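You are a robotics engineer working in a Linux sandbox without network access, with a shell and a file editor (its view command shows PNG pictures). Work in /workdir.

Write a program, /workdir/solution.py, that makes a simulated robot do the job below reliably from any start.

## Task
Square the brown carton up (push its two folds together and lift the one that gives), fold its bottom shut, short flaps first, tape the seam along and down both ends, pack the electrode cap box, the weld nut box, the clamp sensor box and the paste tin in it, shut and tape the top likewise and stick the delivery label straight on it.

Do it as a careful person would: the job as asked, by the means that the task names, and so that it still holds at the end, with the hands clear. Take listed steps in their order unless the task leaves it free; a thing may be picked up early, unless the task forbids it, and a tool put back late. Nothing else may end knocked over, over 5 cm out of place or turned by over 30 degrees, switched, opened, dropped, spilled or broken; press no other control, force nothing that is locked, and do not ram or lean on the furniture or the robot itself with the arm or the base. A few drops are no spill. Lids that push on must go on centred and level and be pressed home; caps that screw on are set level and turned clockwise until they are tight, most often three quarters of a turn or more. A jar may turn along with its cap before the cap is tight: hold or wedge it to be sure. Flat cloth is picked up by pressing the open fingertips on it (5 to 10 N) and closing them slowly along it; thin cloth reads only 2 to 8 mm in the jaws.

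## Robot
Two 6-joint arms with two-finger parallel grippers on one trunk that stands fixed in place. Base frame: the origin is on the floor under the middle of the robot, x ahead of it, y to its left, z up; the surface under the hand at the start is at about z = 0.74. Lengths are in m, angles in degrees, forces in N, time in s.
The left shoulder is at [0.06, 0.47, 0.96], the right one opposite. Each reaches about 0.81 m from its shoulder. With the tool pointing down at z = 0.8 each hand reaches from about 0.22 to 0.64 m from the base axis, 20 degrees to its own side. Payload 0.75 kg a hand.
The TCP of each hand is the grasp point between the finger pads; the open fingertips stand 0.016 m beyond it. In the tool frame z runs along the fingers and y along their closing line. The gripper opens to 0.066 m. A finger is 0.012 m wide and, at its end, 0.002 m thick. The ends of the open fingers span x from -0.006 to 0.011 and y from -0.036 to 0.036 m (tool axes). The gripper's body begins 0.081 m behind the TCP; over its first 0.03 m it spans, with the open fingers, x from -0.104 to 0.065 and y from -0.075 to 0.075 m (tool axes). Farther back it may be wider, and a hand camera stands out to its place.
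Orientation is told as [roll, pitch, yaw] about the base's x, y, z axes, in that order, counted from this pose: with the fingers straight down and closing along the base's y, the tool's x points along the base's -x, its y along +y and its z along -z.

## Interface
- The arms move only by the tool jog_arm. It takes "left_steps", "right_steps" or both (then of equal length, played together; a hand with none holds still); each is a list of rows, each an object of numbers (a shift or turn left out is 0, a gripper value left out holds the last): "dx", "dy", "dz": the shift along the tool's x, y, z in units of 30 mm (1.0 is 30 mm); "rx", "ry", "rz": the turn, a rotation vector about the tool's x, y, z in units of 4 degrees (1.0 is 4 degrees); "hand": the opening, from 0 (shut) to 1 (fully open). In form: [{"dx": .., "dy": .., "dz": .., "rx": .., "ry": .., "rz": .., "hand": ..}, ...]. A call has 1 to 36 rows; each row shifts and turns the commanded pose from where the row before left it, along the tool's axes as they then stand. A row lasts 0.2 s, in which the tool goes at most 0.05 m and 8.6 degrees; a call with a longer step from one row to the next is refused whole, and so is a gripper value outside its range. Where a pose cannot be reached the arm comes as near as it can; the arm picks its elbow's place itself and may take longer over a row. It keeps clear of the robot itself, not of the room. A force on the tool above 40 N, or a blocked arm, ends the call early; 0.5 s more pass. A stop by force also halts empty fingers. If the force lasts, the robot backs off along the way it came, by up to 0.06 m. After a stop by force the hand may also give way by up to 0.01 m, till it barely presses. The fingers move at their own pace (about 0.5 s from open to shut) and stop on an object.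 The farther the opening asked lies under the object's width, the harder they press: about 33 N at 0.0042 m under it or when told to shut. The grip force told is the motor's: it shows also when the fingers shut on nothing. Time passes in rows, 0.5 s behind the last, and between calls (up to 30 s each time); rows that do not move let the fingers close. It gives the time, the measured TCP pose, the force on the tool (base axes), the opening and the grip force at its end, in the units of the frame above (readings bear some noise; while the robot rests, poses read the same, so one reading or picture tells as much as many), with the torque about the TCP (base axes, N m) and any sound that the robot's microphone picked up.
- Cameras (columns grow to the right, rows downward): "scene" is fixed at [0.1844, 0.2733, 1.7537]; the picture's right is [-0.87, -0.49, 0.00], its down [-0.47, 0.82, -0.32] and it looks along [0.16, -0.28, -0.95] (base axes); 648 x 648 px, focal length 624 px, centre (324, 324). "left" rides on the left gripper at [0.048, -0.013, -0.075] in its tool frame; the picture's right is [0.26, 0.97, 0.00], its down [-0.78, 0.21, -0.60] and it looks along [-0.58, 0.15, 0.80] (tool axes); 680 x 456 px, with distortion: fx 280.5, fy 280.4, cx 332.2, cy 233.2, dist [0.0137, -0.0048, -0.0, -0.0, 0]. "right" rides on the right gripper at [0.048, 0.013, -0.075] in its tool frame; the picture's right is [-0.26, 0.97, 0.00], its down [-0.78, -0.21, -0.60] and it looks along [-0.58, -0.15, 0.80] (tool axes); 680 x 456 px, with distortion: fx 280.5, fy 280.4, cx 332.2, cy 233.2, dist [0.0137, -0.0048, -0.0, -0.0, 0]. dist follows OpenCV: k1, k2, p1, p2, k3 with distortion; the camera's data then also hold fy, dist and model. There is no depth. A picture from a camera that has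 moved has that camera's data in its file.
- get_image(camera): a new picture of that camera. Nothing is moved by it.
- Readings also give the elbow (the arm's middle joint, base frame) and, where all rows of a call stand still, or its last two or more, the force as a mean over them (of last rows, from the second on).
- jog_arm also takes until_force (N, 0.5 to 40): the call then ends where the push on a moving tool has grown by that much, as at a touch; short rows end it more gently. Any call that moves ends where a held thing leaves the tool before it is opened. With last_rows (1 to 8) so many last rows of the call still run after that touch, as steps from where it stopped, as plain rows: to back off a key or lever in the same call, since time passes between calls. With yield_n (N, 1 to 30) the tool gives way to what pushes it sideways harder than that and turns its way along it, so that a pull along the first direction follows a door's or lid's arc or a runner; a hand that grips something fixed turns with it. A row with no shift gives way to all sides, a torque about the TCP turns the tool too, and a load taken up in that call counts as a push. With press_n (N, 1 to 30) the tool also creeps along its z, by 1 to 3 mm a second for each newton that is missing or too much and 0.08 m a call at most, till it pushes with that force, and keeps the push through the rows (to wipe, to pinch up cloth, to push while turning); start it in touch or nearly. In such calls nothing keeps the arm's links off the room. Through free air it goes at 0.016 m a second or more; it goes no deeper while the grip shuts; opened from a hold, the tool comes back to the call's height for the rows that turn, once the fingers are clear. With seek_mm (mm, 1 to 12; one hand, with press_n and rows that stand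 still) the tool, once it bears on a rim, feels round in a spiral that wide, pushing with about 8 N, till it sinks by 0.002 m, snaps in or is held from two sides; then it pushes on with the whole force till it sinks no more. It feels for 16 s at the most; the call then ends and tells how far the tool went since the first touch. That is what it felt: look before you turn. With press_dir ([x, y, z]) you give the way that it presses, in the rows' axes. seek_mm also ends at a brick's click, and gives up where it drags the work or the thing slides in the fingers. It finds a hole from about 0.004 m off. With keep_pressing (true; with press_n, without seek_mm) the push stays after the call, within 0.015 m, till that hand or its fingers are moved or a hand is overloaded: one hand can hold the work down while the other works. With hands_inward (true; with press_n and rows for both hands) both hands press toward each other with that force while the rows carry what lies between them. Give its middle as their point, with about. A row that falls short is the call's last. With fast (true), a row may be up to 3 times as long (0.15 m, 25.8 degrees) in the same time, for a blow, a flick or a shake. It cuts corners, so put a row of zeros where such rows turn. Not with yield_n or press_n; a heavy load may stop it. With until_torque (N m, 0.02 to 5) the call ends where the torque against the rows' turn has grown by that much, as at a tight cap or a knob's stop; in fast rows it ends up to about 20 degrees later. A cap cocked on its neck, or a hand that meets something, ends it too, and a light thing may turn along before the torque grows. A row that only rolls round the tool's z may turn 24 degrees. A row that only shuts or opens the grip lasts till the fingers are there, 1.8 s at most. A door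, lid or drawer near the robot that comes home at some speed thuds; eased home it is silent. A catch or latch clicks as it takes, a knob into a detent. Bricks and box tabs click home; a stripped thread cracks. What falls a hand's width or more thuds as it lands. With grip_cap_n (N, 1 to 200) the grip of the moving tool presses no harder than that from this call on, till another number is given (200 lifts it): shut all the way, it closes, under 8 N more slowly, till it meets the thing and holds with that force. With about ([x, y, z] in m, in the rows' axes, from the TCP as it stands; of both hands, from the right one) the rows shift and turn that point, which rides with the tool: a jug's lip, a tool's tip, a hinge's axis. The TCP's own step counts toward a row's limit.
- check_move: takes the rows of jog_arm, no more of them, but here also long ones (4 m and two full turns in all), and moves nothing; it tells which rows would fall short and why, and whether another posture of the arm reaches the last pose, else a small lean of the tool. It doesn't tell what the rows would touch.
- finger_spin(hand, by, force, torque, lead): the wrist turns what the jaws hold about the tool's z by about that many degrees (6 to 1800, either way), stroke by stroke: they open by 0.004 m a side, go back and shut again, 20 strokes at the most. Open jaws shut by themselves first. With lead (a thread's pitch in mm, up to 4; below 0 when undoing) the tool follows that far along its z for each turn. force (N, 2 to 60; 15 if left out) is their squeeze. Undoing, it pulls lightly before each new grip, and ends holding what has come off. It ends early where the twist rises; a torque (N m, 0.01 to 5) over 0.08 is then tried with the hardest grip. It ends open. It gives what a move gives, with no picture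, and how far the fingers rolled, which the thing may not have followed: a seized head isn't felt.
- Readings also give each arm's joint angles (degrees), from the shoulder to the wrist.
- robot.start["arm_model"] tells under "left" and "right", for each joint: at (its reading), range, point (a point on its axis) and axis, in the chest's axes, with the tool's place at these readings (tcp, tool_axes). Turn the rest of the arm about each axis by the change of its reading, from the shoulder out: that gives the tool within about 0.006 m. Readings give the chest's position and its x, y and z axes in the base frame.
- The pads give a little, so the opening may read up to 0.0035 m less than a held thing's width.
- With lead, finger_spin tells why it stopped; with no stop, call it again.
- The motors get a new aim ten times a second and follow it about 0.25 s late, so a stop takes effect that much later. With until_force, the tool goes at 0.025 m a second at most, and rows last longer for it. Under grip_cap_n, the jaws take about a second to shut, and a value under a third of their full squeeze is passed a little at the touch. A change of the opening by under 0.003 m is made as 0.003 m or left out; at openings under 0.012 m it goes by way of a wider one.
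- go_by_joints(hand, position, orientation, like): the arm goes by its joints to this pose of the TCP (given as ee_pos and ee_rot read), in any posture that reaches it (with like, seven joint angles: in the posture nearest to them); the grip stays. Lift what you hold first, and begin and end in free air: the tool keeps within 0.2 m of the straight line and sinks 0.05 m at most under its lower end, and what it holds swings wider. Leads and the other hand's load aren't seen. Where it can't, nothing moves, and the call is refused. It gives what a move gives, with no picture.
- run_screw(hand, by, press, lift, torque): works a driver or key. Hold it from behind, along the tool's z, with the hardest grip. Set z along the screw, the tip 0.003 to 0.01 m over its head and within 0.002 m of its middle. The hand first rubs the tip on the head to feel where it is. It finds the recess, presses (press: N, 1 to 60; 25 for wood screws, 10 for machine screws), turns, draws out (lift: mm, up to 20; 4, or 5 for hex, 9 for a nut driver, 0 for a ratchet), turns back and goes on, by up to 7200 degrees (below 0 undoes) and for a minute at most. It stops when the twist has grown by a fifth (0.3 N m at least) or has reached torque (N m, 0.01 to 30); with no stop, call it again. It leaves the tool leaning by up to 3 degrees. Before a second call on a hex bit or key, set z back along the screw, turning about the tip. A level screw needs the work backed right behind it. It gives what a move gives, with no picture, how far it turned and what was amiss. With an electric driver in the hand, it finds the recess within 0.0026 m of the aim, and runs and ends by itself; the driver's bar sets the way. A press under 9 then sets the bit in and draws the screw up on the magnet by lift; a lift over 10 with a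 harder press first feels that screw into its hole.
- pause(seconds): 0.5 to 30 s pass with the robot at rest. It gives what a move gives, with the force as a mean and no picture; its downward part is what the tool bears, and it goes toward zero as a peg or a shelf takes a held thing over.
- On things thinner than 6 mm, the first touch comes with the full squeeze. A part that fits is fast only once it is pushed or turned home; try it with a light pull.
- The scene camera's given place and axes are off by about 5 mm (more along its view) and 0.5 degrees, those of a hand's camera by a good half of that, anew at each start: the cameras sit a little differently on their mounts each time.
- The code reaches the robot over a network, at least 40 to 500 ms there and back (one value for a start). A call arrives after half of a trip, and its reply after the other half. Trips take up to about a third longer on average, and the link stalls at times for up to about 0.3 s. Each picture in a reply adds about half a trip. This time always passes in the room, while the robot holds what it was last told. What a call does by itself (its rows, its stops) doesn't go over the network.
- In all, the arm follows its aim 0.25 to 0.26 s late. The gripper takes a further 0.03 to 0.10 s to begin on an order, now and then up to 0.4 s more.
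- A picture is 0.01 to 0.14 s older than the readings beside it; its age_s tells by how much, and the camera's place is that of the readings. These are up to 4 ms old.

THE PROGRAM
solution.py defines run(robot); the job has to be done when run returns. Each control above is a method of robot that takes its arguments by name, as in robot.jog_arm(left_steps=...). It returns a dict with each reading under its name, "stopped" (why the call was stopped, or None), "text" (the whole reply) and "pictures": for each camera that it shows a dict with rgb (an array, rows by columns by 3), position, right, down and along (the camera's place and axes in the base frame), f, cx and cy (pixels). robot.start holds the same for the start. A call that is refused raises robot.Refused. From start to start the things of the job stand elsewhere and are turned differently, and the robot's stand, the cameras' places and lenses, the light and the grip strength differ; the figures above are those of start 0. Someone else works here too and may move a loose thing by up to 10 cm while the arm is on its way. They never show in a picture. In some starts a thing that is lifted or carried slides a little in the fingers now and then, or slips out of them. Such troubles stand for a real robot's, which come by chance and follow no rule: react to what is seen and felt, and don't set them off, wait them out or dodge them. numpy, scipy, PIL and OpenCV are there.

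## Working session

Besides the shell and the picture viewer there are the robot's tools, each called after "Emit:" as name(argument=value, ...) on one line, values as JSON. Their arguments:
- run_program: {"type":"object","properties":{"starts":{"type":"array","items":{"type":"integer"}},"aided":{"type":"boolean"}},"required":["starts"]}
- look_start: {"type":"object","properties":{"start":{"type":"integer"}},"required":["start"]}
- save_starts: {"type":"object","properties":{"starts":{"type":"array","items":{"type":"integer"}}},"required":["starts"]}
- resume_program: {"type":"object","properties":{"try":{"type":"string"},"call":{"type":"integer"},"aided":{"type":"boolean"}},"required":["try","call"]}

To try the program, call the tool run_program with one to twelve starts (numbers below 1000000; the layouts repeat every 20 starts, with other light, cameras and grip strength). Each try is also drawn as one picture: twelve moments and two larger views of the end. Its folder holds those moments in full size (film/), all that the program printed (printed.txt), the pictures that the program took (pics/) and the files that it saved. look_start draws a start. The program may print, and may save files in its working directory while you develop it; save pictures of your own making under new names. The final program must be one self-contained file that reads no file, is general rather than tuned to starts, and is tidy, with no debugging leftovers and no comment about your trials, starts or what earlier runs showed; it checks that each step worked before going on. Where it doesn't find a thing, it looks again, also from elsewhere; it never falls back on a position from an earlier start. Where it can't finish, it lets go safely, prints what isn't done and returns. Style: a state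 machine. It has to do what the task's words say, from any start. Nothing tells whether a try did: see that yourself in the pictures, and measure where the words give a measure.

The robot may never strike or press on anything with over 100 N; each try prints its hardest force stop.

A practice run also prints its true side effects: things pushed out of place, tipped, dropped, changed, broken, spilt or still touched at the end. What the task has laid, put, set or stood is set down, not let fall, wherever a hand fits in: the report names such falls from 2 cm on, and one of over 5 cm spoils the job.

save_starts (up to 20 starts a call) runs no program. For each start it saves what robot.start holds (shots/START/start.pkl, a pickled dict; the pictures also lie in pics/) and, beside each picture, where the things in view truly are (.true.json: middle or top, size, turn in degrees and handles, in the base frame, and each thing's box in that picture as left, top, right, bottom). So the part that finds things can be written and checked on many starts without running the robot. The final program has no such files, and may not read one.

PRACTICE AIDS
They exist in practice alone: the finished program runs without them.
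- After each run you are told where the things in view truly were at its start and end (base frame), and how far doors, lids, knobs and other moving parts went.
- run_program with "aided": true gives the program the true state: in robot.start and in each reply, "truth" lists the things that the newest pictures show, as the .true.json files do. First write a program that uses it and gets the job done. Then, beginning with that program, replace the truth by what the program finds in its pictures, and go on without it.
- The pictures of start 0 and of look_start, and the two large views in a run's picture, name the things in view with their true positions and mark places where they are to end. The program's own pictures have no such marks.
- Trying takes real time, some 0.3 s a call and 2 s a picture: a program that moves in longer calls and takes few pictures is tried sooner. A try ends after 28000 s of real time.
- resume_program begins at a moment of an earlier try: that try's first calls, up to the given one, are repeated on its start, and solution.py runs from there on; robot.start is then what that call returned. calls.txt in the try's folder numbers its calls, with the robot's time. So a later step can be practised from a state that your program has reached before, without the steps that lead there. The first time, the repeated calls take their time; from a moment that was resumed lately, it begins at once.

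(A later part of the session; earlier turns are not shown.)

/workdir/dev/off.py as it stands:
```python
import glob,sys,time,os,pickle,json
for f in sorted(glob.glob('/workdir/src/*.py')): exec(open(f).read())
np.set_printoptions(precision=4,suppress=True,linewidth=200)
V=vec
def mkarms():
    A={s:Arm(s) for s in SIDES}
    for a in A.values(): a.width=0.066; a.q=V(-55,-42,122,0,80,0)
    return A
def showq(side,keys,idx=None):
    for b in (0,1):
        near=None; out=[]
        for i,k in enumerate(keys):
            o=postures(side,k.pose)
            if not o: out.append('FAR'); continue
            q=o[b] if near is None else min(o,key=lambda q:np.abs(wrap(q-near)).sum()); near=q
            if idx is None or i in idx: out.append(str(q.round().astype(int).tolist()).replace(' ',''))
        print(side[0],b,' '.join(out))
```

```bash
cd /workdir; cat src/60_bench.py src/65_hands.py
```

```text
# ---------------------------------------------------------------- what lies on the bench

class Bench:
    """What the cameras have shown of the things on the table."""

    def __init__(self, robot, arms):
        self.robot, self.arms = robot, arms
        self.errors, self.tones = {}, {}
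        self.carton = self.gun = self.label = None
        self.items = packing_list()
        self.fixtures, self.feeder, self.doubts = [BACK_WALL], [], []

    def picture(self, camera):
        picture = self.robot.get_image(camera=camera)["pictures"][camera]
        view = View(camera, picture, self.arms[camera].angles if camera in SIDES else None)
        if self.errors:
            view.correct(self.errors[camera])
            view.table = self.tones[camera]
        return view

    def pictures(self, *cameras):
        return [self.picture(camera) for camera in ("scene", *cameras)]

    def calibrate(self, views):
        """Find the errors of the arms and cameras from overlapping views. Gives the landmarks seen."""
        places, sightings = landmarks(views)
        if len(places) < 100:
            raise Failed("the pictures have too little in common")
        errors, places, agreeing = adjust(views, places, sightings)
        self.errors = dict(zip(CAMERAS, errors))
        for camera in CAMERAS:
            own = [view for view in views if view.camera == camera]
            self.tones[camera] = table_tone(own)
            for view in own:
                view.table = self.tones[camera]
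        for side in SIDES:
            self.arms[side].recalibrate(self.errors[side][:6], self.errors[side][6:9])
        return places[~np.isnan(places[:, 0])]

    def things(self, *without):
        """The solids of all that stands on the table."""
        solids = self.fixtures + self.feeder
        if "items" not in without:
            solids += [item.solid() for item in self.items if item.pose and item not in without]
        if self.carton and "carton" not in without:
            solids += self.carton.solids()
        if self.gun and "gun" not in without:
            solids += [part.moved(self.gun) for part in GUN_PARTS]
        if self.label and "label" not in without:
            solids.append(Solid(self.label, LABEL_SIZE))
        return solids

    def dropped(self, thing, pose):
        """Note that a thing has fallen from a pose, and is to be looked for under it."""
        if isinstance(thing, Item):
            thing.pose = thing.resting(place_of(pose))
        else:
            self.gun = gun_resting(place_of(pose))

    def find_leaflet(self, spots):
        """The leaning leaflet, as the plane on which most of the high landmarks lie."""
        spots = spots[(spots[:, 2] > TABLE + 0.09) & (spots[:, 2] < TABLE + 0.28) & (spots[:, 0] > 0.4) & (spots[:, 1] < 0.15)]
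        best = (0, None, None)
        for yaw in range(-30, 31, 2):
            R = turn(yaw * Z) @ turn(LEAFLET_LEAN * Y)
            local = (spots - TABLE * Z) @ R
            near = np.abs(local[:, 0] - local[:, :1]) < 0.005
            if len(spots) and near.sum(1).max() > best[0]:
                best = (near.sum(1).max(), R, local[near[near.sum(1).argmax()]])
        count, R, local = best
        if count < 15:
            return False
        depth, (low, high) = np.median(local[:, 0]), np.percentile(local[:, 1], (2, 98))
        slack = max(LEAFLET_WIDTH - (high - low), 0.02) * 0.6
        foot = Pose(TABLE * Z + level((0, 0, 0), heading(R[:, 0]))(depth / cosd(LEAFLET_LEAN) * X), R)
        self.fixtures.append(span((0, 0.2), (low - slack, high + slack), (0, LEAFLET_HEIGHT)).moved(foot))
        return True

    def find_item(self, item, views):
        place = locate(views, "white", item.label, place_of(item.pose), [0] if item.round else range(0, 180, 10), 0.1, item.colour)
        if place is not None:
            item.pose = item.resting(place)
        return place is not None

    def find_gun(self, views):
        place = locate(views, "red", lambda place: gun_pieces(gun_resting(place)), place_of(self.gun), range(0, 360, 8), 0.5, reach=0.012)
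        if place is not None:
            self.gun = gun_resting(place)
        return place is not None

    def find_label(self, views):
        place = locate(views, "white", lambda place: [Solid(label_resting(place), LABEL_SIZE).corners()], place_of(self.label),
                       range(-90, 90, 6), 0.6)
        if place is not None:
            self.label = label_resting(place)
            self.feeder = [FEEDER.moved(self.label)]
        return place is not None

    def find_flat_carton(self, views):
        flat = Carton((0, 0, 0), lying=True, spread=FLAT)
        place = locate(views, "card", lambda place: flat.changed(place=place).pieces(), self.carton and self.carton.place,
                       range(-60, 61, 4), 0.5, reach=0.012)
        if place is not None:
            self.carton = flat.changed(place=place)
        return place is not None

    def expect(self, carton, *otherwise):
        """Note how the carton should be after a move, and how else it may be till it is seen again."""
        self.carton, self.doubts = carton, list(otherwise)

    def find_carton(self, views):
        """Fit each shape that the carton may have, and keep the one that covers most card and least else."""
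        def fitted(carton, place):
            def shaped(values):
                return carton.changed(place=values[:3], spread=values[3], flaps=values[4:])

            doubt = [0.01, 0.01, 4, 0.5 if carton.sealed else 6] + [0.1 if carton.lying else 6] * 4
            values, shares = fit(views, "card", lambda values: shaped(values).pieces(), [*place, carton.spread, *carton.flaps], doubt, 0.02)
            return np.sort(shares)[-2:].mean(), shaped(values)

        def searched(carton):
            yaws = carton.place[2] + np.arange(-40, 41, 5)
            place, _ = search(views[0], "card", lambda place: carton.changed(place=place).pieces(), carton.place, 0.16, yaws, cell=0.004)
            return carton.place if place is None else place

        guesses = [self.carton] + self.doubts
        found = [fitted(guess, guess.place) for guess in guesses]
        if max(share for share, _ in found) < 0.85:
            found += [fitted(guess, searched(guess)) for guess in guesses]
        share, carton = max(found, key=lambda option: sum(coverage(view, "card", option[1].pieces()) for view in views))
        if share > 0.6:
            self.expect(carton)
        return share > 0.6

    def find_grip(self, views, grip):
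        """The right tool's pose in the axes of the gun that it holds, which was `grip`; None if the views do not show it."""
        def shifted(values):
            return grip @ Pose(values[:3], turn(values[3:]))

        def pieces(values):
            return gun_pieces(self.arms.right.pose @ shifted(values).inverse(), True)

        found = [fit(views, "gun", pieces, (0, 0, 0, 0, droop, 0), (0.005, 0.002, 0.003, 1, 5, 1.5), 0.02) for droop in (0, 14, 28, 42)]
        values, shares = max(found, key=lambda option: sum(coverage(view, "gun", pieces(option[0])) for view in views))
        return shifted(values) if shares.max() > 0.6 else None

    def untaped(self, views):
        """The parts of the seam and the end walls that, in all views which face them, look like the card beside them."""
        def contrast(view, point, normal):
            spots = self.carton.pose(point + np.outer(np.r_[-0.012:0.0121:0.004, -0.06:-0.039:0.005, 0.04:0.061:0.005], X))
            pixels = view.pixels(spots)
            if not view.shows(pixels).all() or unit(view.pose.p - spots[0]) @ self.carton.pose.R @ normal < 0.2:
                return 0
            strip, *flanks = (np.median(part, 0) for part in np.split(sample(tones(view), pixels[None])[0], (7, 12)))
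            return min(norm((strip - flank) * (1, 1, 0.4)) for flank in flanks)

        stations = {"seam": [(vec(0, y, HALF_HEIGHT), Z) for y in np.linspace(-0.105, 0.105, 8)],
                    **{side + " end": [(vec(0, -s * HALF_LENGTH, HALF_HEIGHT - depth), -s * Y) for depth in (0.015, 0.035)]
                       for side, s in SIDES.items()}}
        print({part: [[round(contrast(view, *station),2) for view in views] for station in stations[part]] for part in stations})
        return [part for part in stations if any(max(contrast(view, *station) for view in views) < 0.12 for station in stations[part])]


# ---------------------------------------------------------------- planning and looking

PARK = vec(-55, -42, 122, 0, 80, 0)


class Way:
    """A hand's keys in stages, with what was chosen for them, how well the arm gets through them, and its joint path."""

    def __init__(self, side, stages=(), choice=None, merit=-np.inf, path=None):
        self.side, self.stages, self.choice, self.merit, self.path = side, list(stages), choice, merit, path

    def moved(self, shift):
        stages = [[Key(shift @ key.pose, key.opening, shift.R @ key.push, key.pace) for key in stage] for stage in self.stages]
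        return Way(self.side, stages, self.choice, self.merit, self.path)


def first_good(options, merit=lambda option: option.merit, good=0.8):
    """The first option that is good enough, else the best one."""
    best = None
    for option in options:
        if best is None or merit(option) > merit(best):
            best = option
        if merit(best) > good:
            break
    return best


def least_merit(ways):
    return min(way.merit for way in ways)


class Hands:
    """Chooses the hands' ways among the things on the bench, and takes hands and cameras where they are needed."""

    def __init__(self, robot):
        self.arms = Arms(robot)
        self.bench = Bench(robot, self.arms)

    def choose(self, side, make, choices, clear, touched=(), good=0.8, holding=None):
        """The way `make(choice)` for the first of the choices that the arm manages well, else for the best.

        `holding` tells what the hand will hold by then, if not what it holds now.
        """
        clear, touched = Crowd(clear), Crowd(list(touched) + FURNITURE)
        arm, best = copy.copy(self.arms[side]), Way(side)
        if holding:
            arm.load, arm.width = holding, holding.width
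        for choice in choices:
            stages = make(choice)
            merit, path = arm.rehearse(sum(stages, []), clear, touched, best.merit)
            if merit > best.merit:
                best = Way(side, stages, choice, merit, path)
            if merit > good:
                break
        return best

    def with_room(self, move):
        """Make a free move; if it finds no way, park the idle hands and try again."""
        try:
            move()
        except NoWay:
            for side in ("left", "right", "left"):
                if self.arms[side].idle():
                    with suppress(NoWay):
                        self.park(side)
            move()

    def enter(self, *ways):
        """Take the hands to where their ways begin."""
        def move():
            for way in ways:
                arm, second = self.arms[way.side], self.arms[other(way.side)]
                crowd = Crowd(second.solids())
                if len(ways) == 1 and second.idle() and min(arm.clearance(q, crowd, arm.width) for q in way.path) < 0.012:
                    self.park(second.side)
                self.arms.travel(way.side, way.path[0], self.bench.things(), way.stages[0][0].opening)

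        for way in ways:
            if way.merit < 0:
                raise Failed(f"the {way.side} hand cannot get at its work")
        self.with_room(move)

    def follow(self, *ways):
        """Go through the next stage of each way, in step."""
        self.arms.follow(**{way.side: way.stages.pop(0) for way in ways})

    def shift(self, side, shift, opening=None):
        """Move a hand straight by so much, no longer pushing."""
        goal = self.arms[side].goal
        self.arms.follow(**{side: [Key(goal), Key(goal + shift, opening, pace=0.012)]})

    def back_off(self, side):
        """Take a hand out of whatever it may touch, in short straight steps."""
        arm = self.arms[side]
        crowd = Crowd(self.bench.things() + FURNITURE + self.arms[other(side)].solids())

        def merit(direction):
            path = arm.line(arm.q, [Key(arm.goal + length * direction) for length in (0.01, 0.025, 0.04)])
            if not path or min(map(comfort, path)) < min(0, comfort(arm.q)):
                return -np.inf
            return np.mean([arm.clearance(q, crowd, arm.width) for q in path]) + 0.006 * direction @ natural

        for _ in range(4):
            natural = -arm.goal.R[:, 2] if arm.load is NOTHING else Z
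            directions = [unit(natural + aside) for aside in (0 * Z, Z, -X, Y, -Y, 2 * Y, -2 * Y, X)]
            if arm.clearance(arm.q, crowd, arm.width) < 0.025 and merit(max(directions, key=merit)) > -np.inf:
                self.shift(side, 0.04 * max(directions, key=merit))

    def watch(self, target, offsets):
        self.with_room(lambda: [self.aim(side, target, offset) for side, offset in offsets.items()])

    def aim(self, side, target, offset):
        """Take a hand's camera to about `offset` from the target, with the target clear of the fingers."""
        arm, things = self.arms[side], self.bench.things()
        crowd = Crowd(things + FURNITURE + self.arms[other(side)].solids())
        toward = unit((shoulder(side) - target - offset) * (1, 1, 0))
        options = []
        for detour in (0 * Z, 0.06 * Z, 0.06 * toward, 0.06 * toward + 0.07 * Z, 0.14 * toward, 0.14 * toward + 0.1 * Z, 0.24 * toward):
            eye = target + offset + detour
            for roll in range(0, 360, 15):
                camera = Pose(eye, axes_zx(target - eye, vec(1, 0.2, 0.1)) @ turn(roll * Z) @ turn(-20 * X))
                q = arm.reach(camera @ CAMERA_ON_TOOL[side].inverse())
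                if q is not None and comfort(q) > 0.6:
                    options.append((norm((q - arm.q) * (1, 1, 1, 0.6, 0.6, 0.4)) + 1000 * norm(detour), q))
        for _, q in sorted(options, key=lambda option: option[0]):
            if arm.clearance(q, crowd, FULL_OPENING) > 0.035:
                return self.arms.travel(side, q, things, FULL_OPENING)
        self.park(side)

    def park(self, side):
        if np.abs(self.arms[side].q - PARK).max() > 5:
            self.arms.travel(side, PARK, self.bench.things(), FULL_OPENING)

    def look_round(self, name, find, target, *sides):
        """Find a thing near the target with the scene camera and these hands' cameras, from one place after another."""
        for bearing, distance, height in ((0, 0.28, 0.22), (30, 0.2, 0.3), (-30, 0.3, 0.28)):
            self.watch(target, {side: turn(SIDES[side] * (bearing - 100) * Z) @ vec(distance, 0, height) for side in sides})
            if find(self.bench.pictures(*sides)):
                return
        raise Failed(f"the {name} is not to be seen")

    def approach(self, name, find, where, plan):
        """Take the hands to the ways that `plan` gives, and give these once the thing is seen to be still there."""
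        confirmed = False
        for _ in range(4):
            ways, before = plan(), where()
            sides = [way.side for way in ways]
            self.enter(*ways)
            seen = find(self.bench.pictures(*sides))
            if confirmed and not seen:
                return ways
            if not seen:
                self.look_round(name, find, before.p, *sides)
            distance, angle = before.gap(where())
            confirmed = distance < 0.012 and angle < 6
            if confirmed and seen:
                return [way.moved(where() @ before.inverse()) for way in ways]
        raise Failed(f"the {name} does not stay in its place")
```

```bash
cd /workdir; cat src/70_job.py; cat dev/b.sh dev/harness.py
```

```text
# ---------------------------------------------------------------- the job

SURVEY = np.array([[56, 26, 78, -25, 60, 126], [44, 22, 81, -11, 56, -91], [73, 31, 92, -69, 67, -109], [66, -30, 118, -33, 70, -22],
                   [-36, 7, 134, 63, 90, -38], [-23, 12, 101, 63, 96, 27], [-27, -15, 150, 82, 60, 138]], float)
UNSEEN = [span((0.1, 0.8), (-0.8, 0.8), (TABLE, 0.83)), span((0.5, 0.85), (-0.7, 0.7), (TABLE, 0.88)),
          span((0.58, 0.85), (-0.7, 0.7), (TABLE, 1.03)), BACK_WALL]
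WORK_SPOTS = [(x, y, yaw) for x in (0.375, 0.355) for yaw in (12, 16) for y in (-0.175, -0.16, -0.195)]
RETRIES = 3
TAKE_UP = {"survey": "survey", "clear": "clear", "square": "clear", "stand": "stand", "fold_short": "fold_short", "fold_long": "fold_short",
           "fetch_gun": "check_tape", "tape": "check_tape", "return_gun": "check_tape", "check_tape": "fold_short",
           "turn_over": "turn_over", "pack": "pack", "label": "label", "stick": "stick"}
GUN_ASIDE = gun_resting((0.34, -0.66, 0))
ASIDE = sorted(((x, y) for x in np.arange(0.24, 0.5, 0.04) for y in np.arange(0.08, 0.5, 0.04)), key=lambda place: norm(place - vec(0.26, 0.1)))
BETWEEN_HANDS = sorted(((x, y) for x in np.arange(0.22, 0.33, 0.02) for y in np.arange(0, 0.1, 0.015)), key=lambda place: norm(place - vec(0.25, 0.04)))
UPRIGHT = [(0, 0)]
SLANTED = [(0, 0), (20, 0), (-20, 0), (40, 0), (-40, 0), (0, 15), (0, -15), (25, 15), (-25, 15), (25, -15), (-25, -15), (55, 0), (-55, 0)]


def held_gun(grip):
    return Load("tape gun", grip, 0.02, GUN_PARTS, GUN_MASS, GUN_CENTRE, ROLLER)


def held_item(item, grip):
    return Load(item, grip, item.size[1], [item.solid(Pose())], 0.1)


def held_label(grip):
    return Load("label", grip, 0, [span((LABEL_PINCH[0], LABEL_SIZE[0] / 2), (-0.038, 0.038), (-0.01, 0))])


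class Job(Hands):
    """The state machine: each state looks, acts, and names the state that checks its work and goes on."""

    def __init__(self, robot):
        super().__init__(robot)
        self.to_do = ["square the carton up", "shut and tape the bottom", *(f"pack the {item}" for item in self.bench.items),
                      "shut and tape the top", "stick the label on"]
        self.failures, self.failed_state, self.shifted = Counter(), None, Counter()
        self.spot = self.holding = self.gun_home = None
        self.pressing = False

    # ------------------------------------------------------------ getting ready

    def survey(self):
        """Look over the bench with both hands, calibrate arms and cameras, and find all things."""
        arms, bench, views = self.arms, self.bench, []
        arms.travel("left", PARK, UNSEEN)
        aside = vec(5, -3, 0, 0, -4, 25) * (0, 1, -1)[self.failures["survey"] % 3]
        for side in ("right", "left"):
            for q in SURVEY + aside:
                arms.travel(side, q, UNSEEN, margin=0.04)
                views.insert(0, bench.picture(side))
            arms.travel(side, PARK, UNSEEN)
        views.insert(0, bench.picture("scene"))
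        spots = bench.calibrate(views)
        found = {"leaflet": bench.find_leaflet(spots), "carton": bench.find_flat_carton(views), "tape gun": bench.find_gun(views),
                 "label": bench.find_label(views), **{item.name: bench.find_item(item, views) for item in bench.items}}
        for name in found:
            if not found[name]:
                raise Failed(f"the {name} is not to be seen")
        return "clear"

    def clear(self):
        """Move aside any item that lies where the carton or the hands have to go."""
        bench = self.bench
        self.spot = self.spot or self.choose_spot()
        needed = [span((-0.125, 0.3), (-0.16, 0.175), (0, 0.3)).moved(level((*self.spot[:2], TABLE), self.spot[2]))]
        if bench.carton.lying:
            ajar = bench.carton.opened(bench.carton.underside(), max(bench.carton.spread, 15))
            ways = self.opening_ways("items", "gun", carton=ajar) + self.opening_ways("items", "gun")
            squared = bench.carton.opened(ways[0].choice[0], 90)
            needed += bench.carton.solids() + bench.carton.opened(ways[0].choice[0], 135).solids()
            needed += [solid for way in ways for q in way.path or () for solid in self.arms[way.side].solids(q, 0)]
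            with_gun = self.opening_ways("items"), self.opening_ways("items", carton=ajar), self.standing_ways(squared, "items")
            if not self.gun_home and min(right.merit for _, right in with_gun) < 0.4:
                self.take_gun()
                self.put_gun(GUN_ASIDE)
        needed = Crowd(needed)
        for item in sorted(self.loose_items(), key=lambda item: -item.pose.p[1]):
            if needed.distance(item.solid().skin(0.015)) < 0.01 and self.shifted[item] < 3:
                self.shifted[item] += 1
                places = [place for place in ASIDE if needed.distance(drum((*place, TABLE + 0.02), 0.055, 0.04)) > 0.014]
                self.move_item(item, left=self.free_places(item, places), right=self.free_places(item, BETWEEN_HANDS))
                return "clear"
        return "square" if bench.carton.lying else "fold_short"

    def choose_spot(self):
        """The place for the carton at which both hands and the tape gun reach all of it best."""
        fixed = self.bench.things("carton", "items")

        def merit(spot):
            merits = []
            for carton in (Carton(spot), Carton(spot, sealed=True)):
                merits += [way.merit for way in self.short_flap_ways(carton, fixed)]
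                merits += [self.taping(carton, GUN_GRIP, fixed).merit]
            return min(merits)

        return first_good(((spot, merit(spot)) for spot in WORK_SPOTS), lambda option: option[1], 0.6)[0]

    def loose_items(self):
        return [item for item in self.bench.items if item.pose]

    # ------------------------------------------------------------ the carton

    def look_at_carton(self):
        self.look_round("carton", self.bench.find_carton, self.bench.carton.middle.p, "left", "right")
        return self.bench.carton

    def approach_carton(self, plan):
        bench = self.bench
        find = bench.find_flat_carton if bench.carton.spread == FLAT else bench.find_carton
        return self.approach("carton", find, lambda: bench.carton.middle, plan)

    def opening_ways(self, *without, carton=None):
        carton, things = carton or self.bench.carton, self.bench.things("carton", *without)
        x, y, yaw = place_of(carton.underside())
        goals = [level((np.clip(x, 0.34, far), np.clip(y - 0.03, -0.24, aside), TABLE), np.clip(yaw, -5, 12))
                 for aside in (-0.19, -0.21, -0.17) for far in (0.38, 0.35)]
        rise = (0.006, 0.005, 0.007)[self.failures["square"] % 3]

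        def right_way(choice):
            return opening_way("right", carton, *choice, rise=rise) + ([] if carton.is_flat() else creasing_way(*choice))

        def ways(goal):
            places = (-0.01, -0.03, 0.015)
            left = [(goal, slant, along, lean) for lean in (40, 33) for slant in (0, 15, 30, -15) for along in places]
            right = [(goal, slant, along) for slant in (0, 15, 30, 40) for along in places]
            return [self.choose("left", lambda choice: opening_way("left", carton, *choice), left, things, good=0.6),
                    self.choose("right", right_way, right, things)]

        return first_good(map(ways, goals[:1] if carton.is_flat() else goals), least_merit, 0.6)

    def feel_table(self, way):
        """Lower a hand from just over the table till it is held up; gives its way, shifted to the height felt."""
        arm = self.arms[way.side]
        start = arm.goal
        for depth in (0.003, 0.006, 0.009, 0.012):
            self.arms.follow(**{way.side: [Key(start + -depth * Z, pace=0.002)]})
            if (arm.pose.p - arm.goal.p)[2] > 0.002:
                return way.moved(Pose(((arm.pose.p - start.p)[2] + SKIMMING) * Z))
        raise Failed(f"the {way.side} hand does not meet the table")

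    def square(self):
        """Open the carton into a tube and crease it so that it stays square. A flat one is first only eased open."""
        arms, bench = self.arms, self.bench

        def slack():
            return norm(arms.left.pose(FINGERTIP) - arms.right.pose(FINGERTIP)) - norm(arms.left.goal(FINGERTIP) - arms.right.goal(FINGERTIP))

        left, right = self.approach_carton(self.opening_ways)
        flat, first_opening = bench.carton, len(left.stages) > 4
        self.follow(left, right)
        left, right = self.feel_table(left), self.feel_table(right) if first_opening else right
        back_down = {way.side: way.stages[0][::-1] for way in (left, right)}
        goal = flat.underside() if first_opening else left.choice[0]
        bench.expect(flat.opened(goal, 15 if first_opening else 90), flat, flat.opened(goal, 40))
        self.follow(left, right)
        squeezed = slack()
        self.follow(left, right)
        print('   slack %.1f'%(1000*(slack()-squeezed)))
        if slack() > squeezed + 0.007:
            arms.follow(**back_down)
            bench.expect(flat.opened(flat.underside(), FLAT), flat.opened(flat.underside(), 15))
            raise Failed("the fold does not give")
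        self.follow(left, right)
        if first_opening:
            arms.wait(8)
            self.follow(left, right)
            self.look_at_carton()
            if bench.carton.is_flat():
                raise Failed("the carton has fallen flat again")
            return "square"
        bench.expect(bench.carton, bench.carton.opened(bench.carton.underside(), 62), flat)
        self.follow(right)
        self.shift("left", vec(0, 0.03, 0.004))
        self.shift("left", vec(-0.02, 0.08, 0.1))
        self.follow(right)
        arms.wait(20)
        self.follow(right)
        return "stand"

    def carrying_ways(self, start, end, roll, contacts, *without):
        """Both hands' ways to carry the carton, rolling it by so much, till it stands as `end` does."""
        def ways(contact):
            spins = {"left": (70, 40, 0, 110, 180), "right": (-90, -80, -70, 90) if roll == 90 else (roll, 0)}
            return [self.choose(side, lambda spin: carrying_way(side, start.middle, end.middle, vec(*contact), roll, spin),
                                spins[side], self.bench.things("carton", *without)) for side in SIDES]

        return first_good(map(ways, contacts), least_merit, 0.6)

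    def standing_ways(self, carton, *without):
        return self.carrying_ways(carton, Carton(self.spot), 90, [(-0.02, 0, 0.025), (-0.02, 0, 0.04), (0, 0, 0.025)], *without)

    def carry(self, plan, end):
        both = self.approach_carton(plan)
        self.bench.expect(end, self.bench.carton)
        self.follow(*both)

    def stand(self):
        """Stand the squared carton on its top flaps, so that its bottom is up."""
        carton = self.look_at_carton()
        if not carton.lying:
            return "fold_short"
        if abs(carton.spread - 90) > 9:
            return self.note_failure("square", "the carton has sprung back")
        self.tick("square the carton up")
        self.carry(lambda: self.standing_ways(self.bench.carton), Carton(self.spot, spread=carton.spread))
        return "fold_short"

    def short_flap_ways(self, carton, things):
        return [self.choose(side, lambda tilt: short_flap_way(side, carton, tilt), (62, 58, 54), things) for side in SIDES]

    def fold_short(self):
        """Fold both short flaps in and the front flap over them; the left hand stays there."""
        bench = self.bench
        carton = self.look_at_carton()
        if carton.lying:
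            return "stand"
        self.holding, right = self.approach_carton(lambda: self.short_flap_ways(bench.carton, bench.things("carton")))
        bench.expect(bench.carton.changed(flaps=(73, 89, carton.flaps[2], 92)), bench.carton)
        self.follow(self.holding, right)
        self.follow(right)
        self.look_round("carton", bench.find_carton, carton.middle.p, "right")
        if not bench.carton.short_flaps_in() or bench.carton.flaps[0] < 45:
            raise Failed("the short flaps have sprung up")
        return "fold_long"

    def fold_long(self):
        """Fold both long flaps down; the left hand stays on them."""
        arms, bench = self.arms, self.bench

        def approach(side, way, choices):
            return self.approach_carton(lambda: [self.choose(side, lambda choice: way(bench.carton, choice), choices, bench.things("carton"))])[0]

        back = approach("right", back_flap_way, (20, 10, 30))
        self.follow(back)
        arms.grip("right", 0)
        if not 0.001 < arms.right.width < 0.009:
            raise Failed("the right hand has missed the back flap")
        bench.expect(bench.carton.changed(flaps=(43, 89, 74, 89)))
        self.follow(back)
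        self.follow(self.holding)
        front = approach("left", front_flap_way, (42, 35, 50))
        bench.expect(*(bench.carton.changed(flaps=(front, 90, back, 90)) for front in (90, 43) for back in (90, 42)))
        for way in (front, back, front):
            self.follow(way)
        self.look_round("carton", bench.find_carton, bench.carton.middle.p, "right")
        if bench.carton.flaps.min() < 75:
            raise Failed("the long flaps are not shut")
        self.pressing = True
        return "fetch_gun"

    # ------------------------------------------------------------ taping

    def gun_way(self, gun, opening, grips):
        """The right hand's way down to the gun, or down with it; the jaws may meet its handle somewhat askew."""
        def way(choice):
            grip, twist = choice
            return lowering_way(gun @ Pose(grip.p, turn(twist * Z) @ grip.R), opening, 0.08 if opening else 0.14)

        choices = [(grip, twist) for grip in grips for twist in (0, 5, -5, 10, -10, 15, -15, 20, -20)]
        return self.choose("right", way, choices, self.bench.things("gun"), good=0.35)

    def take_gun(self):
        arms, bench = self.arms, self.bench
        self.look_round("tape gun", bench.find_gun, bench.gun(0.05, 0, 0), "right")
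        way, = self.approach("tape gun", bench.find_gun, lambda: bench.gun,
                             lambda: [self.gun_way(bench.gun, 0.046, (GUN_GRIP, GUN_GRIP_REVERSED))])
        self.follow(way)
        arms.grip("right", 0)
        if not 0.014 < arms.right.width < 0.028:
            raise Failed("the right hand has missed the tape gun")
        self.gun_home, bench.gun, arms.right.load = self.gun_home or bench.gun, None, held_gun(way.choice[0])
        self.shift("right", 0.14 * Z)

    def put_gun(self, place):
        arms = self.arms
        grip = min((GUN_GRIP, GUN_GRIP_REVERSED), key=lambda grip: grip.gap(arms.right.load.grip)[1])
        way = self.gun_way(place, None, [grip])
        self.enter(way)
        self.follow(way)
        arms.grip("right", 0.046)
        self.bench.gun, arms.right.load = arms.right.goal @ grip.inverse(), NOTHING
        self.shift("right", 0.08 * Z)
< truncated lines 287-379 >
...     way = self.approach_item(item, lambda: plan()[:1])
        arm = self.arms[way.side]
        self.follow(way)
        self.arms.grip(way.side, 0)
        if abs(arm.width - item.size[1] + 0.001) > 0.005:
            raise Failed(f"the {way.side} hand has missed the {item.name}")
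        arm.load = held_item(item, way.choice)
        item.pose = None
        self.shift(way.side, 0.08 * Z)
        return way.side, arm.load

    def put(self, way):
        """Set the item in the hand down at the end of the way, and leave it."""
        arm = self.arms[way.side]
        item, opening = arm.load.thing, min(arm.load.width + 0.012, FULL_OPENING)
        back = [Key(key.pose, opening, pace=0.012) for key in way.stages[0][-2::-1]]
        self.enter(way)
        self.follow(way)
        self.arms.grip(way.side, opening)
        item.pose, arm.load = item.resting(place_of(arm.goal @ arm.load.grip.inverse())), NOTHING
        self.arms.follow(**{way.side: back})

    def free_places(self, item, places, suits=lambda pose: True):
        """The item's poses at the first of the places that are free and suit."""
        crowd = Crowd(self.bench.things(item) + FURNITURE[1:])
        poses = (item.resting((*place, yaw)) for place in places for yaw in range(0, 180, 30))
        return list(islice((pose for pose in poses if crowd.distance(item.solid(pose).skin(0.02)) > 0.025 and suits(pose)), 24))

    def setting(self, side, load, poses):
        flips = [pose @ level(0 * Z, flip) for pose in poses for flip in (0, 180)]
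        return self.choose(side, lambda pose: lowering_way(pose @ load.grip, None), flips, self.bench.things(load.thing), holding=load)

    def move_item(self, item, **poses):
        """Move an item, with the left hand if it can, to one of the poses given for that hand."""
        def setting(side, load):
            return self.setting(side, load, poses[side])

        self.put(setting(*self.take(item, lambda: first_good((self.handling(side, item, SLANTED, setting) for side in SIDES), least_merit, 0.4))))

    def put_aside(self, side):
        """Set the item in a hand down on a free part of the table."""
        load = self.arms[side].load
        self.put(self.setting(side, load, self.free_places(load.thing, ASIDE if side == "left" else BETWEEN_HANDS)))

    def packing(self, side, load):
        carton, item = self.bench.carton, load.thing
        choices = [(spin, lean) for lean in (5, 10, 0) for spin in np.arange(90, 450, 30 if item.round else 180)]
        return self.choose(side, lambda choice: packing_way(carton, item, load.grip, *choice), choices,
                           self.bench.things(item, "carton"), carton.changed(flaps=[-5] * 4).solids(), 0.5, load)

    def pack(self):
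        """Put the next item into the carton; the left hand first brings it into the right one's reach if need be."""
        bench = self.bench
        if not self.loose_items():
            return "fold_short"
        self.look_at_carton()
        item = min(self.loose_items(), key=lambda item: norm(item.pose.p - shoulder("right")))

        def plan():
            return self.handling("right", item, UPRIGHT, self.packing)

        def suits(pose):
            return self.choose("right", lambda grip: lowering_way(pose @ grip, FULL_OPENING), item.grips(UPRIGHT), bench.things(item)).merit > 0.5

        if plan()[0].merit < 0.4:
            poses = self.free_places(item, BETWEEN_HANDS, suits)
            self.move_item(item, left=poses, right=poses)
        self.park("left")
        self.put(self.packing(*self.take(item, plan)))
        item.pose = None
        self.tick(f"pack the {item}")
        return "pack"

    # ------------------------------------------------------------ the label

    def label_place(self):
        """Where the label is to be: on the near long flap, along the seam."""
        return self.bench.carton.pose @ level((-0.041, 0, HALF_HEIGHT), -90)

    def laying(self, grip):
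        return self.choose("left", lambda pitch: laying_way(self.label_place(), grip, pitch), (30, 35, 40),
                           self.bench.things("carton", "label"), self.bench.carton.solids(), holding=held_label(grip))

    def label(self):
        """Peel the label off its feeder with the left hand."""
        arms, bench = self.arms, self.bench

        def ways(grip):
            return [self.choose("left", lambda pitch: peeling_way(bench.label, grip, pitch), (28, 35), bench.things("label"), good=0.1), self.laying(grip)]

        def plan():
            grips = [label_grip(skew, flip) for skew in (0, -15, 15, -30, 30, -45) for flip in (1, -1)]
            return first_good(map(ways, grips), least_merit, 0.5)[:1]

        way, = self.approach("label", bench.find_label, lambda: bench.label, plan)
        self.follow(way)
        arms.grip("left", 0)
        grip = tipped(bench.label, way.choice).inverse() @ arms.left.goal
        arms.left.load, bench.label = held_label(grip), None
        self.follow(way)
        return "stick"

    def dabbing(self, stations, opening):
        return self.choose("right", lambda choice: dabbing_way(self.label_place(), stations, opening, *choice),
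                           [(tilt, spin) for tilt in (0, 10, 20, 30) for spin in (0, 180)],
                           self.bench.things("carton") + self.arms.left.solids()[:4])

    def stick(self):
        """Lay the label on the carton, hold it down while the left hand lets go, and press it on all over."""
        arms = self.arms
        laying = self.laying(arms.left.load.grip)
        self.enter(laying)
        self.follow(laying)
        self.watch(self.label_place().p, {"right": vec(0, -0.12, 0.2)})
        self.bench.pictures("left", "right")
        self.follow(laying)
        arms.left.load = NOTHING
        holding = self.dabbing((0.045, 0.02, -0.005), 0.04)
        self.arms.travel("right", holding.path[0], self.bench.things(), 0.04)
        self.follow(holding)
        self.follow(laying)
        self.follow(holding)
        self.park("left")
        for opening in (0, 0.056):
            way = self.dabbing(np.linspace(0.049, -0.049, 8), opening)
            self.enter(way)
            self.follow(way)
            self.follow(way)
        self.watch(self.label_place().p, {"right": vec(0, -0.12, 0.2)})
        self.bench.pictures("right")
        self.tick("stick the label on")

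    # ------------------------------------------------------------ running

    def tick(self, step):
        if step in self.to_do:
            self.to_do.remove(step)
            self.failures.clear()

    def note_failure(self, state, reason):
        print(f"{state}: {reason}")
        self.failures[state] += 1
        self.failed_state = self.failed_state if state == "recover" else state
        return "recover" if self.failures[state] <= RETRIES else "give_up"

    def free_hands(self):
        """Find out what the hands still hold, and take them out of what they touch."""
        arms = self.arms
        arms.wait(1)
        for side in SIDES:
            arm = arms[side]
            if arm.has_lost_load():
                self.bench.dropped(arm.load.thing, arm.pose @ arm.load.grip.inverse())
                arm.load = NOTHING
            if arm.load is NOTHING and arm.opening in (0, None) and 0.002 < arm.width < 0.06:
                arms.grip(side, arm.width + 0.01)
        self.back_off("right")
        if not self.pressing:
            self.back_off("left")

    def recover(self):
        """After a failure, get the hands free and name the state that takes the job up again."""
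        self.free_hands()
        for side in SIDES:
            if isinstance(self.arms[side].load.thing, Item):
                self.put_aside(side)
        if self.arms.right.load is not NOTHING:
            if self.pressing and self.arms.right.load.grip.gap(GUN_GRIP)[1] < 15:
                return "tape"
            self.put_gun(GUN_ASIDE)
        return "fetch_gun" if self.pressing else TAKE_UP[self.failed_state]

    def give_up(self):
        try:
            self.pressing = False
            self.recover()
        except Failed as failure:
            print(f"letting go: {failure}")

    def step(self, state):
        return getattr(self, state)()

    def run(self, state="survey"):
        while state:
            try:
                state = self.step(state)
            except Failed as failure:
                state = self.note_failure(state, failure)
        print("not done: " + ", ".join(self.to_do) if self.to_do else "done")


def run(robot):
    Job(robot).run()
#!/bin/bash
# b.sh "RESUME" "UNTIL" RECOVER ["python line"] [extra.py] : development build
cd /workdir; { cat src/*.py dev/harness.py; [ -n "$5" ] && cat dev/$5; echo "RESUME=${1:-None}"; echo "UNTIL='$2'.split()"; echo "RECOVER=${3:-0}"; echo "$4"; } > solution.py; python3 -m py_compile solution.py


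# ======== development harness
import sys
TRACE={}; OUT=sys.stdout
import pickle, sys, types, traceback, time, glob, os
np.set_printoptions(precision=3, suppress=True, linewidth=200)
def mm(v): return str(np.round(np.asarray(v)*1000).astype(int).tolist()).replace(' ','')
def dg(v): return str(np.round(np.asarray(v)).astype(int).tolist()).replace(' ','')
def pl(p): return '(%d,%d,%.1f)'%(round(p[0]*1000),round(p[1]*1000),p[2])
class Proxy:
    def __init__(s, robot): s.r=robot; s.n=0; s.t=0; s.Refused=robot.Refused; s.start=robot.start; s.truth={}; s.last=None; s.pics=0
    def __getattr__(s, name):
        f=getattr(s.r,name)
        def call(**k):
            s.n+=1
            r=f(**k); s.last=r if 'left_wrist_force' in r else s.last; s.t=r.get('time',s.t)
            if name=='get_image': s.pics+=1
            for t in r.get('truth') or []: s.truth[t['name']]=t
            if r.get('stopped'): print('   STOP #%d t%d'%(s.n,s.t),r['stopped'],'F',dg(r['left_wrist_force']),dg(r['right_wrist_force']))
            for l in r['text'].split('\n'):
                if 'heard' in l or 'short' in l or 'left the' in l or 'slid' in l: print('   NOTE #%d t%d'%(s.n,s.t),l[:200])
            return r
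        return call
def true_carton(T):
    try:
        w=[np.array(T[n]['centre']) for n in ('brown carton','brown carton back wall','brown carton left wall')]
    except KeyError: return '?'
    c=(w[0]+w[1])/2; d=w[2]-c
    s='%s z%d'%(pl([c[0],c[1],heading(d)-90]),c[2]*1000)
    s+=' sp%s'%T['brown carton left wall'].get('now')
    for e in ('bottom','top'):
        a=[T.get('brown carton %s %s flap'%(n,e),{}).get('now') or 0 for n in WALLS]
        if max(np.abs(a))>2: s+=' %s%s'%(e[0],dg(a))
    return s.replace(', ',',')
def hook(J,P):
    b=J.bench
    def wrapf(name,show):
        f=getattr(Bench,name)
        def g(self,*a):
            if name in ('find_carton','find_grip','find_gun') and len(a[0])<5:
                vs=[copy.copy(v) for v in a[0]]
                for v in vs: v.maps={}; v.rgb=cv2.imencode('.png',v.rgb)[1]
                pickle.dump((vs,self.carton,self.doubts,dict(P.truth),{n:(self.arms[n].pose,self.arms[n].solids()) for n in SIDES},self.gun),open('%s_%d.pkl'%(name[5:],P.n),'wb'))
            r=f(self,*a)
            try: print('   #%d t%d %s %s %s'%(P.n,P.t,name[5:],'ok' if r else 'NO',show(r,*a)))
            except Exception as e: print('   log',name,repr(e))
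            return r
        setattr(Bench,name,g)
    def tr(n):
        t=P.truth.get(n)
        return '' if not t else '| %s %s'%(mm(t['centre']),t.get('yaw'))
    def sc(r,*a):
        c=b.carton; return '%s sp%.0f %s'%(pl(c.place),c.spread,dg(c.flaps))+(' | '+true_carton(P.truth) if P.truth else '')
    wrapf('find_carton',sc); wrapf('find_flat_carton',sc)
    wrapf('find_item',lambda r,it,v:'%s %s %s'%(it.name[:5],pl(place_of(it.pose)),tr(it.name)))
    wrapf('find_gun',lambda r,v:'%s %s'%(pl(place_of(b.gun)),str(P.truth.get('red tape gun',{}).get('handles',''))[:150]))
    wrapf('find_label',lambda r,v:'%s %s'%(pl(place_of(b.label)),tr('delivery label')))
    wrapf('find_grip',lambda r,v,g:'%s %s'%(mm((g.inverse()@r).p),rotvec((g.inverse()@r).R).round(1)))
    en=Hands.enter
    def enter(self,*ways):
        print('   #%d enter'%P.n,*['%s %.1f %s'%(w.side[0],w.merit,short(w.choice)) for w in ways]); en(self,*ways)
    Hands.enter=enter
def trace(J,P,every=1,cams=('scene',)):
    fo=Arms.follow
    def follow(self,**tr):
        n=len(next(iter(tr.values())))
        for i in range(0,n,every):
            fo(self,**{s:k[i:i+every] for s,k in tr.items()}); snap(J,*cams)
            print('     #%d k%d'%(P.n,min(i+every,n)-1),*['%s%s e%s F%s w%.1f'%(s[0],mm(self[s].pose.p),mm(self[s].pose.p-self[s].goal.p),dg(P.last[s+'_wrist_force']),self[s].width*1000) for s in tr],true_carton(P.truth))
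    Arms.follow=follow
    return lambda: setattr(Arms,'follow',fo)
def short(c):
    if isinstance(c,Pose): return 'P'+mm(c.p)+dg(to_euler(c.R))
    if isinstance(c,(tuple,list)): return '('+','.join(map(short,c))+')'
    return '%.3g'%c if isinstance(c,(float,int,np.number)) else str(c)
def register():
    m=types.ModuleType('sol'); m.__dict__.update(globals()); sys.modules['sol']=m
    for v in list(globals().values()):
        if isinstance(v,type) and v.__module__==Pose.__module__ and v is not Pose: v.__module__='sol'
    Pose.__module__='sol'
def save(J,P,state):
    J.robot=J.arms.robot=J.bench.robot=None
    pickle.dump((J,P.n,state),open('state_%d.pkl'%P.n,'wb'))
    J.robot=J.arms.robot=J.bench.robot=P
def snap(J,*cams):
    for c in cams or ('scene',): J.bench.robot.get_image(camera=c)
def run(robot):
    sys.stdout=open('log.txt','w',buffering=1)
    register(); P=Proxy(robot); state='survey'
    if RESUME:
        J,P.n,state=pickle.load(open('/workdir/runs/%s/state_%d.pkl'%RESUME[:2],'rb'))
        J.robot=J.arms.robot=J.bench.robot=P; J.arms.note(robot.start)
        for k,v in Job(P).__dict__.items(): J.__dict__.setdefault(k,v)
        J.arms.__dict__.setdefault('sounds',Counter())
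        for s in SIDES: J.arms[s].__dict__.setdefault('adrift',False)
        if len(RESUME)>2: state=RESUME[2]
    else: J=Job(P); J.robot=P
    hook(J,P); step=Job.step; t0=time.process_time()
    def stepped(self,state):
        print('#%d t%d cpu%d pic%d == %s'%(P.n,P.t,time.process_time()-t0,P.pics,state)); save(self,P,state)
        if state in UNTIL and (not RESUME or P.n>RESUME[1]): raise SystemExit
        undo=trace(self,P,*TRACE[state]) if state in TRACE else lambda:0
        try:
            r=step(self,state); undo(); return r
        except (Failed,robot.Refused) as e:
            print('   FAILED #%d'%P.n,e,[f.name for f in traceback.extract_tb(e.__traceback__)][2:])
            if not RECOVER: snap(self,'scene','left','right'); print(true_carton(P.truth)); raise SystemExit
            raise
    Job.step=stepped
    try: J.run(state)
    except SystemExit: pass
    except Exception: traceback.print_exc(file=sys.stdout)
    print('end #%d t%d cpu%d'%(P.n,P.t,time.process_time()-t0)); sys.stdout=OUT
```

```bash
cd /workdir; sed -n 284,382p src/70_job.py; cat dev/dry.py dev/two.sh dev/x2.py
```

```text
        arms.grip("right", 0.046)
        self.bench.gun, arms.right.load = arms.right.goal @ grip.inverse(), NOTHING
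        self.shift("right", 0.08 * Z)

    def fetch_gun(self):
        """Take the tape gun; if it can only be had the wrong way round, lay it where it can be taken properly."""
        self.take_gun()
        if self.arms.right.load.grip is GUN_GRIP:
            return "tape"
        self.put_gun(GUN_ASIDE)
        return "fetch_gun"

    def taping(self, carton, grip, things):
        """The gun's whole way over the carton."""
        return self.choose("right", lambda leans: taping_way(carton, grip, *leans),
                           [(near, far) for far in (60, 56, 52) for near in (-50, -58, -43)], things, holding=held_gun(grip))

    def roll(self, way):
        """The gun's next stage; gives how far from its goal the roller has come to rest."""
        gun = self.arms.right
        self.follow(way)
        miss = gun.pose(gun.load.point) - gun.goal(gun.load.point)
        if norm(miss) > 0.025:
            raise Failed("the tape gun has caught on the carton")
        return miss

    def tape(self):
        """Run a strip up the right end, along the seam and down the left end."""
        arms, bench = self.arms, self.bench
        carton, things = bench.carton, bench.things("carton")
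        self.enter(self.taping(carton, GUN_GRIP, things))
        arms.right.load = held_gun(bench.find_grip(bench.pictures("left", "right"), GUN_GRIP) or GUN_GRIP)
        way = self.taping(carton, arms.right.load.grip, things)
        self.enter(way)
        arms.sounds.clear()
        self.roll(way)
        self.roll(way)
        if not arms.sounds["rip"]:
            raise Failed("no tape comes off the roll")
        gun = [solid for q in arms.right.line(arms.right.q, sum(way.stages, [])) or () for solid in arms.right.solids(q)]
        steady = self.choose("left", lambda choice: steadying_way(carton, *choice),
                             [(0.068, 0.1, tilt, bearing, spin) for bearing in (-30, -45, -15) for spin in (-90, 0)
                              for tilt in (65, 72, 55)], things + gun)
        self.pressing = False
        self.shift("left", vec(0, 0.01, 0.03))
        self.enter(steady)
        self.follow(steady)
        along = carton.pose.R[:, 1]
        way = way.moved(Pose(self.roll(way) @ along * along))
        self.roll(way)
        self.roll(way)
        self.shift("left", 0.04 * Z)
        return "return_gun"

    def return_gun(self):
        """Lay the gun aside while it is still needed, and back in its place after that."""
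        self.put_gun(self.gun_home if self.bench.carton.sealed else GUN_ASIDE)
        return "check_tape"

    def check_tape(self):
        bench = self.bench
        carton = self.look_at_carton()
        if carton.flaps.min() < 80:
            raise Failed("the flaps have opened")
        for side, s in SIDES.items():
            self.watch(carton.pose(0, -s * HALF_LENGTH, 0.02), {side: carton.pose.R @ vec(0, -s * 0.2, 0.16)})
        bare = bench.untaped(bench.pictures("left", "right"))
        if bare:
            raise Failed("there is no tape on the " + bare[0])
        self.tick("shut and tape the top" if carton.sealed else "shut and tape the bottom")
        return "label" if carton.sealed else "turn_over"

    def turn_over(self):
        """Turn the carton onto its taped bottom."""
        end = Carton(self.spot, spread=180 - self.bench.carton.spread, sealed=True)
        self.carry(lambda: self.carrying_ways(self.bench.carton, end, -180, [(0, 0, -0.015), (0, 0, -0.03), (0, 0, 0)]), end)
        return "pack"

    # ------------------------------------------------------------ the items

    def approach_item(self, item, plan):
        return self.approach(item.name, lambda views: self.bench.find_item(item, views), lambda: item.pose, plan)[0]

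    def handling(self, side, item, tilts, onward):
        """The ways to take an item and to put it down, which `onward(side, load)` gives, for the grip that suits both."""
        things = self.bench.things(item)

        def ways(grip):
            taking = self.choose(side, lambda grip: lowering_way(item.pose @ grip, FULL_OPENING), [grip], things)
            return [taking, onward(side, held_item(item, grip)) if taking.merit > 0 else taking]

        return first_good(map(ways, item.grips(tilts)), least_merit, 0.5)

    def take(self, item, plan):
        """Grip an item and lift it; gives the hand and its load."""
        way = self.approach_item(item, lambda: plan()[:1])
        arm = self.arms[way.side]
        self.follow(way)
        self.arms.grip(way.side, 0)
exec(open('/workdir/dev/off.py').read())
import traceback
class FR:
    class Refused(Exception): pass
    start={}; jog_arm=go_by_joints=None
def fake(s):
    def note(self,r):
        for n in SIDES:
            a=self[n]
            if not hasattr(a,'q'): a.q=PARK.copy(); a.width=0.066; a.force=0*Z; a.angles=a.q; a.reading=forward(n,a.q); continue
            a.angles=a.q; a.reading=forward(n,a.q)
            if a.opening is not None:
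                a.width=a.opening
                if a.opening==0:
                    p=a.goal.p; b=J.bench
                    for it in b.items:
                        if it.pose and norm(it.pose.p-p)<0.03: a.width=it.size[1]
                    if b.gun and norm(b.gun(GUN_GRIP.p)-p)<0.02 : a.width=0.02
                    elif J.state=='fold_long': a.width=0.004
                    elif J.state.startswith('label'): a.width=0.0005
                    if a.load.thing: a.width=a.load.width
    Arms.note=note
    def move(self,c,**k): J.rows+=max(len(v) for v in k.values() if isinstance(v,list)); self.note(None); self.sounds['rip']+=1
    Arms.move=move; Arms.wait=lambda *a:0
    global J
    J=Job(FR()); J.rows=0; b=J.bench; J.log=[]
    place,gun,label,items,fx=pickle.load(open('/workdir/dev/lay%d.pkl'%s,'rb'))
    b.carton=Carton(place,lying=True,spread=FLAT); b.gun=Pose(*gun); b.label=Pose(*label); b.feeder=[FEEDER.moved(b.label)]
    for it,p in zip(b.items,items): it.pose=Pose(*p)
    b.fixtures=[Solid(Pose(p,R),z) for p,R,z in fx]
    b.pictures=lambda *a:[]
    for n in dir(b):
        if n.startswith('find_'): setattr(b,n,lambda *a:True)
    def fc(v): b.expect(b.carton); return True
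    b.untaped=lambda v:[]; b.find_carton=fc; b.find_grip=lambda v,g:g
    J.feel_table=lambda w:w
    en=J.enter
    def enter(*ways):
        J.log[-1]+=' '+'/'.join(explain(J,w) for w in ways if w.merit<LIM) if min(w.merit for w in ways)<LIM else ''
        en(*ways)
    J.enter=enter
    pk=J.park
    def park(side):
        if sys._getframe(1).f_code.co_name in('aim','move','with_room'): J.log[-1]+=' PARK'+side[0]+sys._getframe(1).f_code.co_name[0]
        pk(side)
    J.park=park
    mi=J.move_item
    def move_item(it,**a): J.log[-1]+=' >'+it.name[:2]; mi(it,**a)
    J.move_item=move_item
    tg=J.take_gun
    def take_gun():
        if J.state=='clear': J.log[-1]+=' >gun'
        tg()
    J.take_gun=take_gun
    return J
def explain(J,w):
    if w.path is None: return w.side[0]+'X'
    a=J.arms[w.side]; P=np.array(w.path); cf=[comfort(q) for q in P]; i=int(np.argmin(cf)); o='%s%.1f'%(w.side[0],w.merit)
    if cf[i]<w.merit+0.11: return o+'q%s@%d/%d'%(str(P[i].round().astype(int).tolist()).replace(' ',''),i,len(P))
    b=J.bench; wd=a.width; ws=[]
    for k in filled_in(sum(w.stages,[])): wd=wd if k.opening is None else k.opening; ws.append(wd)
    G={'table':FURNITURE[:1],'plat':FURNITURE[1:],'leaf':b.fixtures,'feed':b.feeder,'gun':[p.moved(b.gun) for p in GUN_PARTS] if b.gun else [],'carton':b.carton.solids(),**{it.name[:2]:[it.solid()] for it in b.items if it.pose}}
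    r=[]
    for n,g in G.items():
        for soft in (0,1):
            d=[a.clearance(q,Crowd(g),None if soft else x)/(0.015 if soft else 0.02) for q,x in zip(P,ws)] if g else [9]
            r.append((abs(min(d)-w.merit),n,int(np.argmin(d))))
    return o+'%s@%d/%d'%(*min(r)[1:],len(P))
LIM=float(os.environ.get('LIM',0.5))
def dry(s,until=None):
    J=fake(s); J.state='clear'; until=until or os.environ.get('UNTIL'); t0=time.time()
    try:
        while J.state and J.state!=until and len(J.log)<60:
            J.log.append(J.state+':'); t=time.time(); J.state=getattr(J,J.state)()
            if time.time()-t>8: J.log[-1]+=' [%.0fs]'%(time.time()-t)
    except Failed as e: J.log[-1]+=' FAILED %s @%s'%(e,[f.lineno and f.name for f in traceback.extract_tb(e.__traceback__)][1:])
    print(s,J.spot,'%ds rows%d'%(time.time()-t0,J.rows),' '.join(l for l in J.log if not l.endswith(':')),flush=True)
    return J
if __name__=='__main__':
    for s in map(int,sys.argv[1:]): dry(s)
#!/bin/bash
# two.sh script starts... : split over two cores
export OMP_NUM_THREADS=1 OPENBLAS_NUM_THREADS=1
s=$1; shift; a=(); b=(); i=0; for x in "$@"; do if ((i++%2)); then b+=($x); else a+=($x); fi; done
python3 /workdir/dev/$s ${a[@]} > /tmp/a.txt 2>&1 & python3 /workdir/dev/$s ${b[@]} > /tmp/b.txt 2>&1; wait; cat /tmp/a.txt /tmp/b.txt
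_p=Hands.follow
def fo(self,*w):
    _p(self,*w)
    if STATE[0]: snap(self); print('  #%d t%d'%(self.robot.n,self.robot.t),true_carton(self.robot.truth),dg(self.arms.left.force),dg(self.arms.right.force))
Hands.follow=fo
STATE=[1]
```

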